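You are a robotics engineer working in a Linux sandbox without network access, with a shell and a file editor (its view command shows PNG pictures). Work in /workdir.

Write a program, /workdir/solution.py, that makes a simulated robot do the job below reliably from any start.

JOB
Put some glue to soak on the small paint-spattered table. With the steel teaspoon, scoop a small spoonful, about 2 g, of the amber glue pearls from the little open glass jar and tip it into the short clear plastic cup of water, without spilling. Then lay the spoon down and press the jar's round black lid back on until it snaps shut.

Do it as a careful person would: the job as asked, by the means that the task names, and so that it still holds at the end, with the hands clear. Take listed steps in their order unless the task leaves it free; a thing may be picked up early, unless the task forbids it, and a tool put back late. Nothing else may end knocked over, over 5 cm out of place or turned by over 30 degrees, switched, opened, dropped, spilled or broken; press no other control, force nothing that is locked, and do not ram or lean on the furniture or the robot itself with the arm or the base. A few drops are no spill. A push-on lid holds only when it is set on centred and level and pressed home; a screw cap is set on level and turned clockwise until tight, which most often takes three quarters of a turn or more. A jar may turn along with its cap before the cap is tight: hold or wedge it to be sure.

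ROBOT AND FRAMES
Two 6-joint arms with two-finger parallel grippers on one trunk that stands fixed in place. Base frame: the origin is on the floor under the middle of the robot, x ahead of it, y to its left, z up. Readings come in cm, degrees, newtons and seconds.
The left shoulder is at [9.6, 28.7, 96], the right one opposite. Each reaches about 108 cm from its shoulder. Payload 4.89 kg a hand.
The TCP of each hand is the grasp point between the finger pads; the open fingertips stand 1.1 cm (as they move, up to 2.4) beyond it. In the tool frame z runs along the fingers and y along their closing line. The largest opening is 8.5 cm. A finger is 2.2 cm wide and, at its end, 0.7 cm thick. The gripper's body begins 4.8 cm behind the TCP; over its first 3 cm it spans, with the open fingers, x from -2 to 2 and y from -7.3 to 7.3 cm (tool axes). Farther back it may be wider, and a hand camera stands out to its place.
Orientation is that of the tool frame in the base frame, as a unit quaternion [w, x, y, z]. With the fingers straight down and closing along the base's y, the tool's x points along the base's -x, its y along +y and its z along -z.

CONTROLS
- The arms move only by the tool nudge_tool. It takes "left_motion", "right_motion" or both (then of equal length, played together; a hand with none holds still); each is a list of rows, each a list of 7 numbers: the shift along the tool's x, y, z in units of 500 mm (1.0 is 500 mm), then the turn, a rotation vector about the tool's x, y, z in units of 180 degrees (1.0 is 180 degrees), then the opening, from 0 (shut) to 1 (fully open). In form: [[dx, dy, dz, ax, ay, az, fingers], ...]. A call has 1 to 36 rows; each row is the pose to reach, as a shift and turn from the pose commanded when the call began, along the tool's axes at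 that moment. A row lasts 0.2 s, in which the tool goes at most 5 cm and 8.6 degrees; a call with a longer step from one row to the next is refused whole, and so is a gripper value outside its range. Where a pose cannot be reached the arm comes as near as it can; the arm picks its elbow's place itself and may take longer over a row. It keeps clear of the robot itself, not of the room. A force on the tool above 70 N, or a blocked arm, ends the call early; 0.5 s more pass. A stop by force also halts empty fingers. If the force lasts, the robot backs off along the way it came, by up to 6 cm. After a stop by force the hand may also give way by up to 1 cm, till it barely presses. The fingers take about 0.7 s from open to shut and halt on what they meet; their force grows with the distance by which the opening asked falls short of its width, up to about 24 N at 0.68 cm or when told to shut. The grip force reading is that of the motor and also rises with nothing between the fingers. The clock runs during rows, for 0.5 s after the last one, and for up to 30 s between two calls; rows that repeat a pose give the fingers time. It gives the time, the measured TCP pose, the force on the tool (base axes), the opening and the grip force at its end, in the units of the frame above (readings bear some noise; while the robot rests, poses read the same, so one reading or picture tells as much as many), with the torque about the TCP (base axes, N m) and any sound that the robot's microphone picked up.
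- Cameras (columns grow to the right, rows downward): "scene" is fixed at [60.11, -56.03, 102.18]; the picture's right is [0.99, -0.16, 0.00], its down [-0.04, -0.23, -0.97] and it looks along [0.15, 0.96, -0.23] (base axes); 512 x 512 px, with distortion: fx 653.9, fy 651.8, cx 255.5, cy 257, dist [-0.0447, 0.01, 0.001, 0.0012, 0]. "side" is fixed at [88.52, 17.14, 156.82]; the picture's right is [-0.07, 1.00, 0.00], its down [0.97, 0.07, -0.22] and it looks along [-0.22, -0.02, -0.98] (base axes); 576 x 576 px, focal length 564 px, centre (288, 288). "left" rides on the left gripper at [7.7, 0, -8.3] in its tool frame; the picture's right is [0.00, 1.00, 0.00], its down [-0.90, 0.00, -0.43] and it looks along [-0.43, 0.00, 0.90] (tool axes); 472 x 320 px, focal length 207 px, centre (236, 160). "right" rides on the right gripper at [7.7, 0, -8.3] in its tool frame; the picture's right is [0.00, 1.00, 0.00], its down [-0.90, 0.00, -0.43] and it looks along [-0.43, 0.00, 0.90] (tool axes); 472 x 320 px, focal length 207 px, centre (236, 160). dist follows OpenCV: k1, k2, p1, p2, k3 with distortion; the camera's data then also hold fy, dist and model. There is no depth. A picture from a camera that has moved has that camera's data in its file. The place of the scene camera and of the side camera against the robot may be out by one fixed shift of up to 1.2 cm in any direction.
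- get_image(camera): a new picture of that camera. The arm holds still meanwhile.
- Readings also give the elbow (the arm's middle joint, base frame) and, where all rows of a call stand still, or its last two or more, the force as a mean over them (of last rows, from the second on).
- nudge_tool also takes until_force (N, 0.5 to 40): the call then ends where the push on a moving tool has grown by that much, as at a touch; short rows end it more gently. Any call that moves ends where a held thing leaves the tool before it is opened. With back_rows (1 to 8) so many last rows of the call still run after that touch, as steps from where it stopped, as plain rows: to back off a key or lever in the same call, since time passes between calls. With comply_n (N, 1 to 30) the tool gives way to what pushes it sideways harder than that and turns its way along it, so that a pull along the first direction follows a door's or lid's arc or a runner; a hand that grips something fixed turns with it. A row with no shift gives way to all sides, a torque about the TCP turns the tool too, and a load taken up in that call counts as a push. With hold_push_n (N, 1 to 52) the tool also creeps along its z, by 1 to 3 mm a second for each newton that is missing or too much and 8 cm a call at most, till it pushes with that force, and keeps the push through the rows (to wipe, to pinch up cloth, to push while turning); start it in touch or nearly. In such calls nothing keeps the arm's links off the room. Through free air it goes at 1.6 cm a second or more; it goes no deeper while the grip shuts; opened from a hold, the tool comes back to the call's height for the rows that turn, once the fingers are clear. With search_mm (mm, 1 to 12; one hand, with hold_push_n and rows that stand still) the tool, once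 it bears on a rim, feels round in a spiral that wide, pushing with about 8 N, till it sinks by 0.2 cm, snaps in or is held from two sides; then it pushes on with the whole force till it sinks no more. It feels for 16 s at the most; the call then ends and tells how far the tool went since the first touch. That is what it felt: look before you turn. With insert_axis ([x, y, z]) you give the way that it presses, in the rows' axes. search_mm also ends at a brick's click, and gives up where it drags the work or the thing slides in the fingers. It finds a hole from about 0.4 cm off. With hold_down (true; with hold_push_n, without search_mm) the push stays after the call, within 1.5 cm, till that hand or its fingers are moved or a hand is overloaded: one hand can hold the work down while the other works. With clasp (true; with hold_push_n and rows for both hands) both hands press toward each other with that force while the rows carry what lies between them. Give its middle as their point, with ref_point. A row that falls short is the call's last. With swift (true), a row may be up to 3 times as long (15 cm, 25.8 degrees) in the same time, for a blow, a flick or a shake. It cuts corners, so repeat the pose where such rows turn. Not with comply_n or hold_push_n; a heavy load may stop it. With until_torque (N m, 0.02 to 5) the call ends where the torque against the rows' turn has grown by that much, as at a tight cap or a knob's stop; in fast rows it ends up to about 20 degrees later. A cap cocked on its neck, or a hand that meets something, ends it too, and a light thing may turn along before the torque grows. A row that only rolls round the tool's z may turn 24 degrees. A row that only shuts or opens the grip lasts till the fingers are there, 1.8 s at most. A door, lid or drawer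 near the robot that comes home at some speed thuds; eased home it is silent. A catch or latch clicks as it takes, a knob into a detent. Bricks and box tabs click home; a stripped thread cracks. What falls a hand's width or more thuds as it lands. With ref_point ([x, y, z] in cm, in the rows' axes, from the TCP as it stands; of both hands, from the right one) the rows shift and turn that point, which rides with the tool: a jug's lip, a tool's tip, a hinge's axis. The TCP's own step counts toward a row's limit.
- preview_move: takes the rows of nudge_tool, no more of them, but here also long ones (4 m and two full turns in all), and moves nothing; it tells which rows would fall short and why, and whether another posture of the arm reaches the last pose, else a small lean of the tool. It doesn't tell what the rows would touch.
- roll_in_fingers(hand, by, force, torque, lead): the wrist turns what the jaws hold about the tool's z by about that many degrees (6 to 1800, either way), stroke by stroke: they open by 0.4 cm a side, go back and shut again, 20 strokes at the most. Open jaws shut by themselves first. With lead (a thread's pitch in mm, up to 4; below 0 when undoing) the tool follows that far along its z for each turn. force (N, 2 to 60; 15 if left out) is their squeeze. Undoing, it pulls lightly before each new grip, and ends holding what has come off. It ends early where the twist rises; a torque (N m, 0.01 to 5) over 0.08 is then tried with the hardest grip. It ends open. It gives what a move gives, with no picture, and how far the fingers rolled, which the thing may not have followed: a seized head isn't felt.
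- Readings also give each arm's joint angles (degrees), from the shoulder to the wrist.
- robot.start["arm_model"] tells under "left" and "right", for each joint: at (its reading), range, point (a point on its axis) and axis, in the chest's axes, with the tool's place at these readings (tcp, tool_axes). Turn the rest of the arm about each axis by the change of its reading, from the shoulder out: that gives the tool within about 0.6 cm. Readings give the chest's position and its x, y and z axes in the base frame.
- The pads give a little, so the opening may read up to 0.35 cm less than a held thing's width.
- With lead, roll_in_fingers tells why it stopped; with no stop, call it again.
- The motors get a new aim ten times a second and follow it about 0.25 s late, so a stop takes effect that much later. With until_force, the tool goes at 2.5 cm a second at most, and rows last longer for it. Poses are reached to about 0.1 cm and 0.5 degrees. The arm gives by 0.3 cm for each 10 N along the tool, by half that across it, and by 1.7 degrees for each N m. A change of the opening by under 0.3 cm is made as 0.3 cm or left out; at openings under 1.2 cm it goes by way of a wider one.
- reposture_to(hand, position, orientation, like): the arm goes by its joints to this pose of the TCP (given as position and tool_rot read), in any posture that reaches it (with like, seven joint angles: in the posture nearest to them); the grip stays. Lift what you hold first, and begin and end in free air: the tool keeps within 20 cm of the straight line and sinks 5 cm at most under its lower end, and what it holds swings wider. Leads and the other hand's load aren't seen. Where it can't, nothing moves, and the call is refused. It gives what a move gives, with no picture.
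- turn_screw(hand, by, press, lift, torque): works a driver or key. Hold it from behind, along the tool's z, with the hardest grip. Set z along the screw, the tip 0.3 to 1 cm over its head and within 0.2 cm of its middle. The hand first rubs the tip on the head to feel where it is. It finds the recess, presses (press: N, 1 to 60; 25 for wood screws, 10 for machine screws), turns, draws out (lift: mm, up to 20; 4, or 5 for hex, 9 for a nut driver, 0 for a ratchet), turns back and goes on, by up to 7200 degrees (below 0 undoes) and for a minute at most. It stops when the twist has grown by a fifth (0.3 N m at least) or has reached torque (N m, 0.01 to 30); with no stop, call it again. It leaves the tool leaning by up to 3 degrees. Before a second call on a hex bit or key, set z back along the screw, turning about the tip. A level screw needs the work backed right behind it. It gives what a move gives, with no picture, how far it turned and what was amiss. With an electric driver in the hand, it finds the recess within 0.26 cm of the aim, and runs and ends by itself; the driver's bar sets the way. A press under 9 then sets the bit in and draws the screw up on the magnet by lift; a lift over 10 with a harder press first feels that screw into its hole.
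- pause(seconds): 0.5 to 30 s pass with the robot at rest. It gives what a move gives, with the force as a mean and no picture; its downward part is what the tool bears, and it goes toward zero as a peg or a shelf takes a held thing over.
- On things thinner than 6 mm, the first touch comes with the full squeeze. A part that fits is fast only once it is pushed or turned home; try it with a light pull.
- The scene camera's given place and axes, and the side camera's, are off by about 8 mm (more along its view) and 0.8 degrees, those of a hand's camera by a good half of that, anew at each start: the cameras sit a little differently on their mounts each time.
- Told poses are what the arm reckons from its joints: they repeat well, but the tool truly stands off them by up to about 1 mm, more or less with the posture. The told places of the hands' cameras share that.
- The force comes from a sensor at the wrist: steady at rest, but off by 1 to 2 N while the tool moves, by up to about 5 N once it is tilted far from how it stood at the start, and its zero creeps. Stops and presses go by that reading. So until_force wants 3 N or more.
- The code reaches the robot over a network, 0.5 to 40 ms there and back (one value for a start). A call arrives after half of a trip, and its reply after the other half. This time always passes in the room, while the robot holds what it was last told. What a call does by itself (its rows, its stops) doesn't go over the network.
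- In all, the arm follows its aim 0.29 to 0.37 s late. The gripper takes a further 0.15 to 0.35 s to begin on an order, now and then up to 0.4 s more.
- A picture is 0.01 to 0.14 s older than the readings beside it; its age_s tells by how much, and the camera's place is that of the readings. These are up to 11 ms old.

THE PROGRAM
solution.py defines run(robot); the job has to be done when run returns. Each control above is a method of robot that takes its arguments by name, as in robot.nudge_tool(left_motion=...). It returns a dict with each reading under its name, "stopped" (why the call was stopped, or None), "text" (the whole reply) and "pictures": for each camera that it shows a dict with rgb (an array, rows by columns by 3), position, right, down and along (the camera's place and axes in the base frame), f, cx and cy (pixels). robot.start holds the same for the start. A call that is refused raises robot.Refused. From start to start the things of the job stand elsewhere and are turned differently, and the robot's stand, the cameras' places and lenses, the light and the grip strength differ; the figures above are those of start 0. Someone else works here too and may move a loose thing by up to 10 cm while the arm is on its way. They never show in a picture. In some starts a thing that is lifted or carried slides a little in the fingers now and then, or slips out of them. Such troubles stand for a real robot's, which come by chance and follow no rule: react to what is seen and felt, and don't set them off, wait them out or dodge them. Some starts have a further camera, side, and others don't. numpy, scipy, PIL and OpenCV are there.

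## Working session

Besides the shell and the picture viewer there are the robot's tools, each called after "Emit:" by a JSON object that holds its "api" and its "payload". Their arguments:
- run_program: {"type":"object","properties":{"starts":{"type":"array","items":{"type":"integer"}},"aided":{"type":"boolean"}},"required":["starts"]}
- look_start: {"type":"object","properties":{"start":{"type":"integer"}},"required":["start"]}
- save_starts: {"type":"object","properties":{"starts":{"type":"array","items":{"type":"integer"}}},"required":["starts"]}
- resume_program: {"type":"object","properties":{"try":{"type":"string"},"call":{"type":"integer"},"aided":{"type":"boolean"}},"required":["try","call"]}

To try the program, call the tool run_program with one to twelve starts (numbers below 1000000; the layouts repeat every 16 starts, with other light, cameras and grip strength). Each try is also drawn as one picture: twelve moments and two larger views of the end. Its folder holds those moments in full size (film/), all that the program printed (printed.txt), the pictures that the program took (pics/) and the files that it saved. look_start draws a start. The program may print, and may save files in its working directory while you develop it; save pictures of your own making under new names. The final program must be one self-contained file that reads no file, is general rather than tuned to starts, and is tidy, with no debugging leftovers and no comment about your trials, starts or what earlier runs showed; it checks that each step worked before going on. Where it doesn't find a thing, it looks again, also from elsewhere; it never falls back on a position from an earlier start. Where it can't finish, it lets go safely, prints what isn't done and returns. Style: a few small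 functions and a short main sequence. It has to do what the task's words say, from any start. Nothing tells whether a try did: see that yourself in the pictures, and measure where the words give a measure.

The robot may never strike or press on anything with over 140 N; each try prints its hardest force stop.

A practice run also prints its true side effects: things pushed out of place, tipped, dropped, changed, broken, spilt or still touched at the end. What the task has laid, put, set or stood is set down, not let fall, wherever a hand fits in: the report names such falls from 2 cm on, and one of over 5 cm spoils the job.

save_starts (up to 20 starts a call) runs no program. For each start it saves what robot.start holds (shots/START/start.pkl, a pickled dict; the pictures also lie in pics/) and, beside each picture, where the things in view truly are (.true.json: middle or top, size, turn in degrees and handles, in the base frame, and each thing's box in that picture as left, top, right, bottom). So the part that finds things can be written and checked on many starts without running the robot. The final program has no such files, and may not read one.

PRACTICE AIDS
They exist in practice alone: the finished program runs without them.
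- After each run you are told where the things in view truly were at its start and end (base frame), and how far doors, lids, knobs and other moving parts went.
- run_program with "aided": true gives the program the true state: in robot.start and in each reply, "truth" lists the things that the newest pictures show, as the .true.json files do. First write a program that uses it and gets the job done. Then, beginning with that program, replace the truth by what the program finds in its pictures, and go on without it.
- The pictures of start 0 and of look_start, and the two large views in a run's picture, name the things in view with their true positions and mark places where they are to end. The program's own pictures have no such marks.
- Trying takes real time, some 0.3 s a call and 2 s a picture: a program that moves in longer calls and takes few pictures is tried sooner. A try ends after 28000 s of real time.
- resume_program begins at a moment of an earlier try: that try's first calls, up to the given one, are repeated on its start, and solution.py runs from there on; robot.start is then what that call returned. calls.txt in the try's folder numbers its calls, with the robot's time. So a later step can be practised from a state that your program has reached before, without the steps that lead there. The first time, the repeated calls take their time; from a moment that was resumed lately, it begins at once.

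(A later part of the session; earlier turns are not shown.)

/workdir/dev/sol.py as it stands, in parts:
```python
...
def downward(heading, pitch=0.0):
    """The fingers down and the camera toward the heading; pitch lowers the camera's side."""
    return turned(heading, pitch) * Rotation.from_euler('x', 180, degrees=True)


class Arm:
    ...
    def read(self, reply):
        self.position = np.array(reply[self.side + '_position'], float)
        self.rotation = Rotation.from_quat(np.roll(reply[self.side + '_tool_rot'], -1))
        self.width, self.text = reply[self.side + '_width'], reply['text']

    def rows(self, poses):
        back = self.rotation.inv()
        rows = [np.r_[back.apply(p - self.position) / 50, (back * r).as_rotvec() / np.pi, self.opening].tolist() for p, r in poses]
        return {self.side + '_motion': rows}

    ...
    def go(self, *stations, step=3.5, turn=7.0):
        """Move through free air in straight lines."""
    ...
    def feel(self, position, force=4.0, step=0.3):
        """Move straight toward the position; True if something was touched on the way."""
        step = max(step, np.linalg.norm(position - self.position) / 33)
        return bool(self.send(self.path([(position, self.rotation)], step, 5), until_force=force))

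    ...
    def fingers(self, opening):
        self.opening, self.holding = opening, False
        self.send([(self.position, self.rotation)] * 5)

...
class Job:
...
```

View /workdir/v.png

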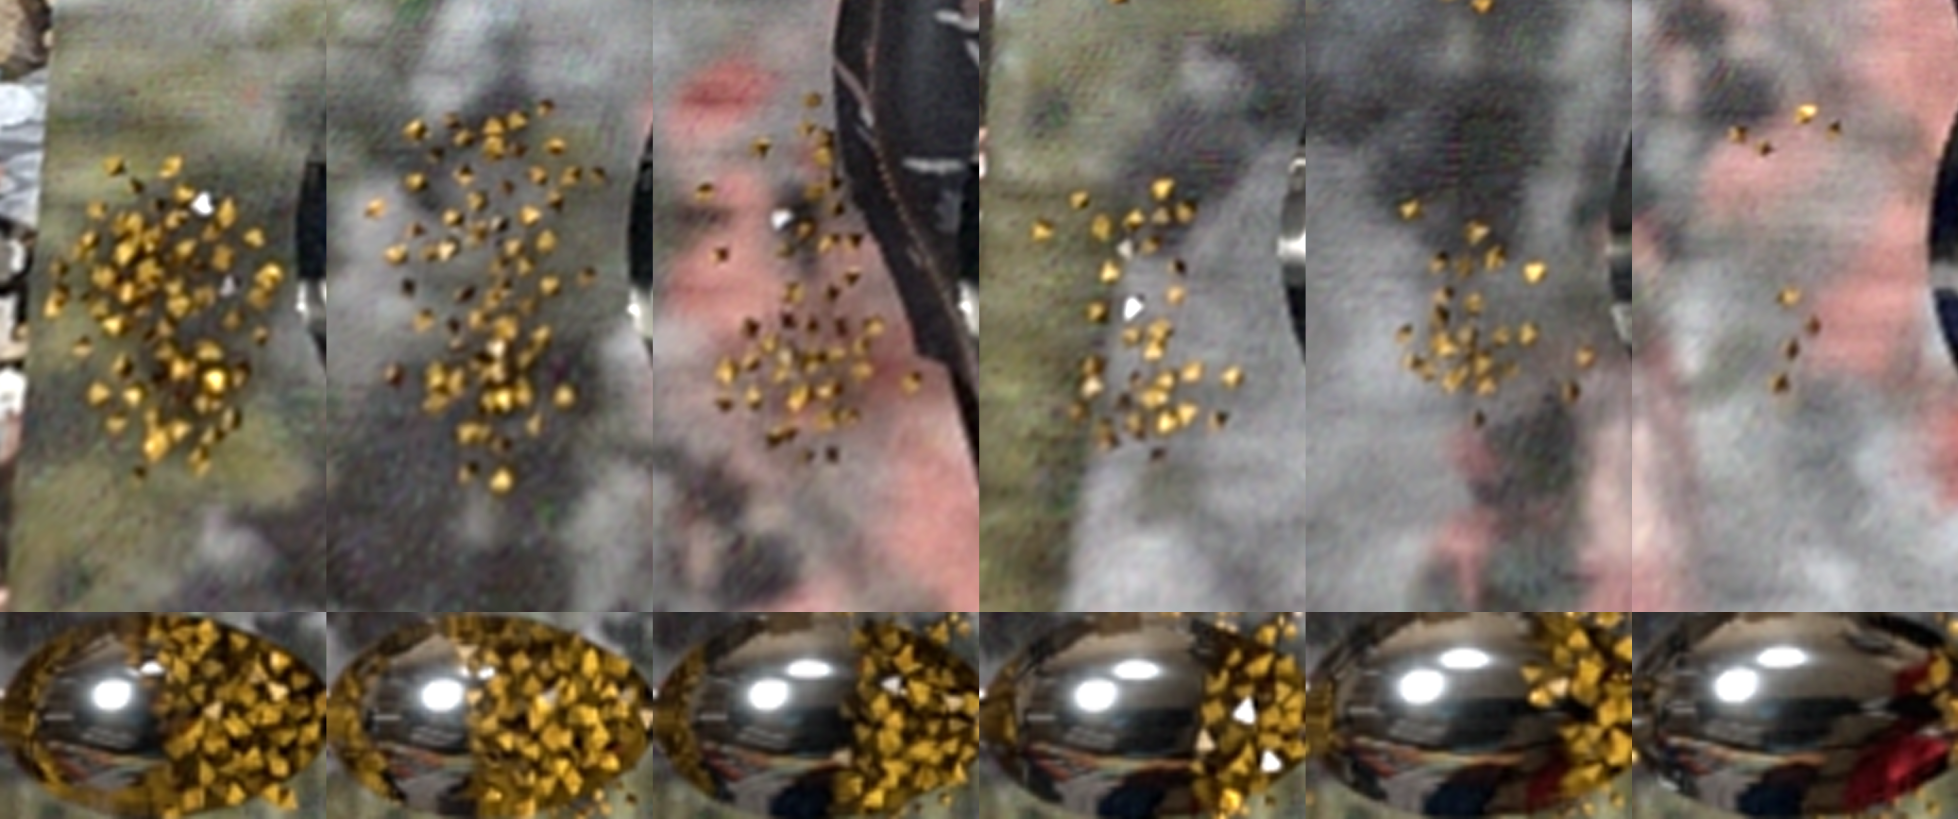

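```bash
cd /workdir; cat > dev/e3.py <<'E'

def run(robot):
    job = Job(robot); arm = job.arm; job.table = 66.06; arm.opening = .75
    base = arm.position.copy(); R = downward(140)
    print(base)
    for dx, dy in [(0,0),(.15,0),(-.15,0),(0,.15),(0,-.15),(.12,-.12),(.12,.12),(-.12,-.12),(-.12,.12),(.3,0),(-.3,0),(0,.3),(0,-.3),(.25,-.25)]:
        p = base + [dx, dy, 0]
        arm.go((np.r_[p[:2], 73.2], R)); r0 = robot.pause(seconds=.5)
        q = arm.position.copy()
        t = arm.feel(np.r_[p[:2], 71.4], force=3, step=.2); r = robot.pause(seconds=.5)
        F = np.array(r['left_mean force']) - r0['left_mean force']; T = np.array(r['left_wrist_torque']) - r0['left_wrist_torque']
        print((dx, dy), np.round(arm.position - [*base[:2], 0], 2), 'F', F.round(1), 'T', T.round(2), 'at', np.round([-T[1] / F[2] * 100, T[0] / F[2] * 100], 1))
        arm.go((np.r_[arm.position[:2], 73.2], R), step=.5)
E
cat dev/sol.py dev/e3.py > solution.py
```

```text
(no output)
```

Emit:
{"api": "resume_program", "payload": {"try": "runs/012_start32", "call": 81, "aided": true}}

```text
start 32: the program ran to its end; ended at 218 s after 70 calls; force stops 0; side effects: glue jar/cap is still touched; picture: runs/017_start32/film.png
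truly, at the start (base frame, cm): teaspoon middle [87.2, 32.5, 67.1], turned 25.0 degrees; glue pearls jar middle [77.7, 21.0, 68.5], turned -48.0 degrees; plastic water cup middle [78.0, 11.0, 69.9], turned -90.0 degrees; square-headed lily slat middle [60.6, 65.9, 98.2], turned 0.0 degrees; coppered lily slat middle [52.5, 65.9, 97.9], turned 0.0 degrees; pale lily slat middle [69.1, 65.9, 98.1], turned 0.0 degrees; water lily slat middle [44.5, 65.9, 97.9], turned 0.0 degrees; grape slat middle [77.9, 65.9, 98.0], turned 0.0 degrees; paint rag middle [78.3, 45.6, 67.9], its own corners [[70.0, 44.1, 65.7], [83.7, 41.1, 66.4], [86.0, 46.0, 66.4], [73.0, 49.4, 66.1]], 36% lying open; laurel slat middle [36.8, 65.8, 97.6], turned 0.0 degrees; rinsing mug middle [86.0, 52.4, 69.6], turned 135.0 degrees; plastic palette middle [89.3, 37.0, 66.2], turned -90.0 degrees
truly, at the end (base frame, cm): teaspoon middle [87.2, 32.3, 67.1], turned 25.0 degrees; glue pearls jar middle [77.7, 21.0, 68.5], turned -48.0 degrees; plastic water cup middle [78.0, 11.0, 69.9], turned -90.0 degrees; glue pearls lid middle [78.0, 20.7, 72.1], turned -130.0 degrees; plastic palette middle [89.4, 36.9, 66.2], turned -90.0 degrees; fine brush middle [100.9, 17.7, 66.2], turned 94.0 degrees; paint rag middle [78.3, 45.6, 67.9], its own corners [[70.0, 44.0, 65.7], [83.7, 41.1, 66.4], [86.0, 46.0, 66.4], [73.0, 49.4, 66.1]], 36% lying open; fine brush middle [102.8, 15.4, 66.4], turned 87.0 degrees; fine brush middle [104.3, 14.9, 66.3], turned 87.0 degrees; fine brush middle [105.5, 13.2, 66.3], turned 87.0 degrees; violet pot lid middle [109.6, 19.7, 73.6], turned -91.0 degrees; violet paint pot middle [109.6, 19.7, 70.6], turned -91.0 degrees; green earth pot lid middle [109.6, 25.6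, 73.6], turned -88.0 degrees; green earth paint pot middle [109.6, 25.6, 70.6], turned -88.0 degrees; rinsing mug middle [86.0, 52.4, 69.6], turned 135.0 degrees; red ochre pot lid middle [109.6, 13.7, 73.6], turned -89.0 degrees
[77.73 20.93 73.86]
(0, 0) [3.000e-02 2.000e-02 7.269e+01] F [-0.1 -0.5 -0.1] T [ 0.08 -0.04 -0.01] at [ -66.7 -133.3]
(0.15, 0) [1.400e-01 2.000e-02 7.268e+01] F [0.2 0.  0.7] T [0.06 0.01 0.01] at [-1.4  8.3]
(-0.15, 0) [-1.30e-01 -5.00e-02  7.27e+01] F [-0.6 -0.4  0.8] T [ 0.13 -0.08  0.01] at [10.1 16.5]
(0, 0.15) [-3.000e-02  1.400e-01  7.268e+01] F [-0.3  0.1  0.2] T [-0.01 -0.07  0.02] at [41.2 -5.9]
(0, -0.15) [-1.000e-02 -1.100e-01  7.267e+01] F [ 0.1 -0.   0.7] T [-0.02  0.1   0.01] at [-14.9  -3. ]
(0.12, -0.12) [ 0.09 -0.16 72.68] F [ 0.4 -0.7  0.4] T [0.1  0.09 0.01] at [-25.   27.8]
(0.12, 0.12) [ 0.17  0.13 72.71] F [0.2 0.1 0.5] T [-0.04  0.05  0.01] at [-9.3 -7.4]
(-0.12, -0.12) [-0.1  -0.11 72.67] F [0.3 0.3 0.1] T [-0.1   0.02  0.02] at [ -25. -125.]
(-0.12, 0.12) [-0.16  0.13 72.72] F [-0.1  0.5  1.1] T [-0.08  0.    0.01] at [-0.  -7.5]
(0.3, 0) [3.10e-01 2.00e-02 7.27e+01] F [ 0.1 -0.3  0.4] T [0.03 0.01 0.01] at [-2.8  8.3]
(-0.3, 0) [-2.800e-01 -4.000e-02  7.272e+01] F [0.4 0.6 0.6] T [-0.1   0.02  0.01] at [ -3.4 -17.2]
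(0, 0.3) [-7.000e-02  3.000e-01  7.266e+01] F [0.5 0.1 0.8] T [-0.03  0.14  0.01] at [-16.7  -3.6]
(0, -0.3) [ 5.000e-02 -3.100e-01  7.268e+01] F [-0.1 -0.3  0.5] T [ 0.11 -0.07  0.01] at [13.7 21.6]
(0.25, -0.25) [ 0.22 -0.19 72.7 ] F [-0.  -0.4  0.2] T [ 0.08 -0.02  0.03] at [ 8.7 34.8]
```

```bash
cd /workdir; cat > dev/e3.py <<'E'

def run(robot):
    np.set_printoptions(suppress=True)
    job = Job(robot); arm = job.arm; job.table = 66.06; arm.opening = .75
    base = arm.position.copy(); R = downward(140)
    print(base)
    for dx, dy in [(.3,0),(-.3,0),(0,.35),(0,-.3),(0,0),(.15,0),(-.15,0),(0,.2),(0,-.15),(-.08,.11),(-.08,.05),(-.05,.1)]:
        p = base + [dx, dy, 0]
        arm.go((np.r_[p[:2], 73.2], R)); r0 = robot.pause(seconds=.5)
        t = arm.feel(np.r_[p[:2], 71.4], force=3, step=.2); z = arm.position[2]
        r = robot.nudge_tool(**arm.rows([(arm.position, arm.rotation)] * 8), hold_push_n=10, hold_down=True); arm.read(r)
        F = np.array(r['left_mean force']) - r0['left_mean force']; T = np.array(r['left_wrist_torque'])
        print((dx, dy), z, np.round(arm.position - [*base[:2], 0], 2), 'F', F.round(1), 'T', T.round(2), r0['left_wrist_torque'], 'at', np.round([-T[1] / F[2] * 100, T[0] / F[2] * 100], 1))
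        arm.go((np.r_[arm.position[:2], 73.2], R), step=.5)
E
cat dev/sol.py dev/e3.py > solution.py
```

```text
(no output)
```

Emit:
{"api": "resume_program", "payload": {"try": "runs/012_start32", "call": 81, "aided": true}}

```text
start 32: the program ran to its end; ended at 223 s after 60 calls; force stops 0; side effects: glue jar/cap is still touched; picture: runs/018_start32/film.png
truly, at the start (base frame, cm): teaspoon middle [87.2, 32.5, 67.1], turned 25.0 degrees; glue pearls jar middle [77.7, 21.0, 68.5], turned -48.0 degrees; plastic water cup middle [78.0, 11.0, 69.9], turned -90.0 degrees; square-headed lily slat middle [60.6, 65.9, 98.2], turned 0.0 degrees; coppered lily slat middle [52.5, 65.9, 97.9], turned 0.0 degrees; pale lily slat middle [69.1, 65.9, 98.1], turned 0.0 degrees; water lily slat middle [44.5, 65.9, 97.9], turned 0.0 degrees; grape slat middle [77.9, 65.9, 98.0], turned 0.0 degrees; paint rag middle [78.3, 45.6, 67.9], its own corners [[70.0, 44.1, 65.7], [83.7, 41.1, 66.4], [86.0, 46.0, 66.4], [73.0, 49.4, 66.1]], 36% lying open; laurel slat middle [36.8, 65.8, 97.6], turned 0.0 degrees; rinsing mug middle [86.0, 52.4, 69.6], turned 135.0 degrees; plastic palette middle [89.3, 37.0, 66.2], turned -90.0 degrees
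truly, at the end (base frame, cm): teaspoon middle [87.2, 32.3, 67.1], turned 25.0 degrees; glue pearls jar middle [77.6, 21.0, 68.5], turned -48.0 degrees; plastic water cup middle [78.0, 11.0, 69.9], turned -90.0 degrees; glue pearls lid middle [77.7, 21.0, 71.7], turned -129.0 degrees; plastic palette middle [89.4, 36.9, 66.2], turned -90.0 degrees; fine brush middle [100.9, 17.7, 66.2], turned 94.0 degrees; paint rag middle [78.3, 45.6, 67.9], its own corners [[70.0, 44.0, 65.7], [83.7, 41.1, 66.4], [86.0, 46.0, 66.4], [73.0, 49.4, 66.1]], 36% lying open; fine brush middle [102.8, 15.4, 66.4], turned 87.0 degrees; fine brush middle [104.3, 14.9, 66.3], turned 87.0 degrees; fine brush middle [105.5, 13.2, 66.3], turned 87.0 degrees; violet pot lid middle [109.6, 19.7, 73.6], turned -91.0 degrees; violet paint pot middle [109.6, 19.7, 70.6], turned -91.0 degrees; rinsing mug middle [86.0, 52.4, 69.6], turned 135.0 degrees; green earth pot lid middle [109.6, 25.6, 73.6], turned -88.0 degrees; green earth paint pot middle [109.6, 25.6, 70.6], turned -88.0 degrees; red ochre pot lid middle [109.6, 13.7, 73.6], turned -89.0 degrees
[77.73 20.93 73.86]
(0.3, 0) 72.69 [ 0.41  0.   72.69] F [-1.4  0.3  8.6] T [-0.2  -0.03 -0.02] [-0.08, -0.08, 0.0] at [ 0.3 -2.3]
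(-0.3, 0) 72.7 [-0.23 -0.09 72.66] F [-1.3 -0.6  8.5] T [ 0.21 -0.1  -0.01] [0.05, -0.09, 0.0] at [1.2 2.5]
(0, 0.35) 72.71 [ 0.04  0.32 72.7 ] F [-1.4  0.4  8.5] T [-0.02  0.05  0.01] [0.12, -0.06, -0.02] at [-0.6 -0.2]
(0, -0.3) 72.69 [ 0.08 -0.31 72.68] F [-0.9 -0.2  8.3] T [ 0.13 -0.01 -0.06] [0.02, 0.0, -0.01] at [0.1 1.6]
(0, 0) 72.69 [ 0.06 -0.03 72.66] F [-2.9 -0.1  9.4] T [ 0.2  -0.09  0.08] [0.03, -0.07, -0.01] at [1.  2.1]
(0.15, 0) 72.71 [ 0.28 -0.02 72.67] F [-1.2 -0.   8.4] T [-0.26  0.12  0.  ] [0.02, 0.04, -0.01] at [-1.4 -3.1]
(-0.15, 0) 72.81 [-0.13  0.02 72.27] F [0.2 0.5 7.7] T [ 0.1  -0.05  0.  ] [0.0, -0.03, 0.0] at [0.7 1.3]
(0, 0.2) 73.08 [ 0.03  0.24 72.69] F [-2.6  0.4  7.8] T [-0.14  0.06 -0.03] [-0.01, -0.06, -0.02] at [-0.8 -1.8]
(0, -0.15) 72.64 [ 0.09 -0.16 72.62] F [-1.  -0.1  8.7] T [ 0.12 -0.02  0.02] [0.03, -0.05, -0.01] at [0.2 1.4]
(-0.08, 0.11) 72.51 [-0.06  0.08 72.32] F [-0.9  0.3  8.2] T [-0.05  0.21  0.  ] [0.08, -0.07, -0.02] at [-2.6 -0.6]
(-0.08, 0.05) 72.32 [-0.07  0.07 72.3 ] F [-2.2  0.7  9. ] T [-0.07  0.16  0.  ] [0.03, -0.06, -0.03] at [-1.8 -0.8]
(-0.05, 0.1) 72.37 [-0.08  0.06 72.29] F [-1.6  0.6  8.9] T [-0.18 -0.01  0.  ] [0.12, 0.0, -0.02] at [ 0.1 -2. ]
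```

```bash
cd /workdir; cat > dev/e3.py <<'E'

def run(robot):
    np.set_printoptions(suppress=True)
    job = Job(robot); arm = job.arm; job.table = 66.06; arm.opening = .75
    base = arm.position.copy() + [-.1, .08, 0]; R = downward(140)
    for k, (dx, dy, mm) in enumerate([(.15,-.1,3),(-.15,.1,3),(0,.2,3),(-.1,-.2,3),(.15,-.1,2),(0,.2,2),(.15,-.1,5),(-.15,.1,5),(.3,.1,4),(0,0,3)]):
        p = base + [dx, dy, 0]
        arm.go((np.r_[p[:2], 73.4], R))
        t = arm.feel(np.r_[p[:2], 71.4], force=3, step=.2); z = arm.position[2]
        t0 = robot.pause(seconds=.5)['time']
        for i in range(3):
            r = robot.nudge_tool(**arm.rows([(arm.position, arm.rotation)] * 5), hold_push_n=9, search_mm=mm); arm.read(r)
            print((dx, dy, mm), z, np.round(arm.position - [*base[:2], 0], 2), round(r['time'] - t0, 1), r['stopped'], [l for l in r['text'].split('\n') if not l.startswith(('left', 'right', 'time', 'chest'))])
            if arm.position[2] < 72.3: break
        base = arm.position.copy()
        arm.fingers(1); arm.go((np.r_[base[:2], 71.97], R)); arm.fingers(.75)
        arm.go((np.r_[arm.position[:2], 73.4], R), step=.15)
E
cat dev/sol.py dev/e3.py > solution.py
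```

```text
(no output)
```

Emit:
{"api": "resume_program", "payload": {"try": "runs/012_start32", "call": 81, "aided": true}}

```text
start 32: the program ran to its end; ended at 380 s after 80 calls; force stops 0; side effects: glue jar/cap is still touched; picture: runs/019_start32/film.png
truly, at the start (base frame, cm): teaspoon middle [87.2, 32.5, 67.1], turned 25.0 degrees; glue pearls jar middle [77.7, 21.0, 68.5], turned -48.0 degrees; plastic water cup middle [78.0, 11.0, 69.9], turned -90.0 degrees; square-headed lily slat middle [60.6, 65.9, 98.2], turned 0.0 degrees; coppered lily slat middle [52.5, 65.9, 97.9], turned 0.0 degrees; pale lily slat middle [69.1, 65.9, 98.1], turned 0.0 degrees; water lily slat middle [44.5, 65.9, 97.9], turned 0.0 degrees; grape slat middle [77.9, 65.9, 98.0], turned 0.0 degrees; paint rag middle [78.3, 45.6, 67.9], its own corners [[70.0, 44.1, 65.7], [83.7, 41.1, 66.4], [86.0, 46.0, 66.4], [73.0, 49.4, 66.1]], 36% lying open; laurel slat middle [36.8, 65.8, 97.6], turned 0.0 degrees; rinsing mug middle [86.0, 52.4, 69.6], turned 135.0 degrees; plastic palette middle [89.3, 37.0, 66.2], turned -90.0 degrees
truly, at the end (base frame, cm): teaspoon middle [87.2, 32.3, 67.1], turned 25.0 degrees; glue pearls jar middle [78.2, 20.6, 70.2], turned -50.0 degrees; plastic water cup middle [78.0, 11.0, 69.9], turned -90.0 degrees; glue pearls lid middle [78.2, 20.6, 72.4], turned -131.0 degrees; plastic palette middle [89.4, 36.9, 66.2], turned -90.0 degrees; fine brush middle [100.9, 17.7, 66.2], turned 94.0 degrees; paint rag middle [78.3, 45.6, 67.9], its own corners [[70.0, 44.0, 65.7], [83.7, 41.1, 66.4], [86.0, 46.0, 66.4], [73.0, 49.4, 66.1]], 36% lying open; fine brush middle [102.8, 15.4, 66.4], turned 87.0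 degrees; fine brush middle [104.3, 14.9, 66.3], turned 87.0 degrees; fine brush middle [105.5, 13.2, 66.3], turned 87.0 degrees; violet pot lid middle [109.6, 19.7, 73.6], turned -91.0 degrees; violet paint pot middle [109.6, 19.7, 70.6], turned -91.0 degrees; green earth pot lid middle [109.6, 25.6, 73.6], turned -88.0 degrees; green earth paint pot middle [109.6, 25.6, 70.6], turned -88.0 degrees; rinsing mug middle [86.0, 52.4, 69.6], turned 135.0 degrees; red ochre pot lid middle [109.6, 13.7, 73.6], turned -89.0 degrees
red one ['the left tool went since the first touch: [-0.15, 0.1, -0.52]', 'stopped in row 5 (left hand): it sank and bears again, or is held from two sides; the commanded pose is now the measured one']
(-0.15, 0.1, 3) 72.64 [ 0.26  0.24 71.97] 10.2 stopped in row 5 (left hand): it sank and bears again, or is held from two sides; the commanded pose is now the measured one ['the left tool went since the first touch: [0.4, 0.17, -0.63]', 'stopped in row 5 (left hand): it sank and bears again, or is held from two sides; the commanded pose is now the measured one']
(0, 0.2, 3) 72.72 [ 0.14 -0.06 72.05] 5.8 stopped in row 5 (left hand): it sank and bears again, or is held from two sides; the commanded pose is now the measured one ['the left tool went since the first touch: [0.11, -0.32, -0.63]', 'stopped in row 5 (left hand): it sank and bears again, or is held from two sides; the commanded pose is now the measured one']
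(-0.1, -0.2, 3) 72.65 [-0.46  0.14 72.03] 10.3 stopped in row 5 (left hand): it sank and bears again, or is held from two sides; the commanded pose is now the measured one ['the left tool went since the first touch: [-0.35, 0.33, -0.63]', 'stopped in row 5 (left hand): it sank and bears again, or is held from two sides; the commanded pose is now the measured one']
(0.15, -0.1, 2) 72.7 [ 0.07 -0.29 72.06] 9.5 stopped in row 5 (left hand): it sank and bears again, or is held from two sides; the commanded pose is now the measured one ['the left tool went since the first touch: [-0.09, -0.14, -0.62]', 'stopped in row 5 (left hand): it sank and bears again, or is held from two sides; the commanded pose is now the measured one']
(0, 0.2, 2) 72.68 [-0.26  0.25 71.87] 5.4 stopped in row 5 (left hand): it sank and bears again, or is held from two sides; the commanded pose is now the measured one ['the left tool went since the first touch: [-0.32, 0.01, -0.8]', 'heard: snap', 'stopped in row 5 (left hand): it sank and bears again, or is held from two sides; the commanded pose is now the measured one']
(0.15, -0.1, 5) 72.02 [-0.17 -0.64 72.  ] 17.3 None ['the left tool went since the first touch: [-0.34, -0.51, 0.0]']
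(-0.15, 0.1, 5) 71.63 [ 0.35 -0.17 71.61] 17.2 None ['the left tool went since the first touch: [0.5, -0.23, 0.0]']
(0.3, 0.1, 4) 71.67 [ 0.32 -0.01 71.64] 17.3 None ['the left tool went since the first touch: [-0.06, -0.06, 0.0]']
(0, 0, 3) 71.68 [ 0.03  0.28 71.61] 17.3 None ['the left tool went since the first touch: [-0.04, 0.3, -0.01]']
```

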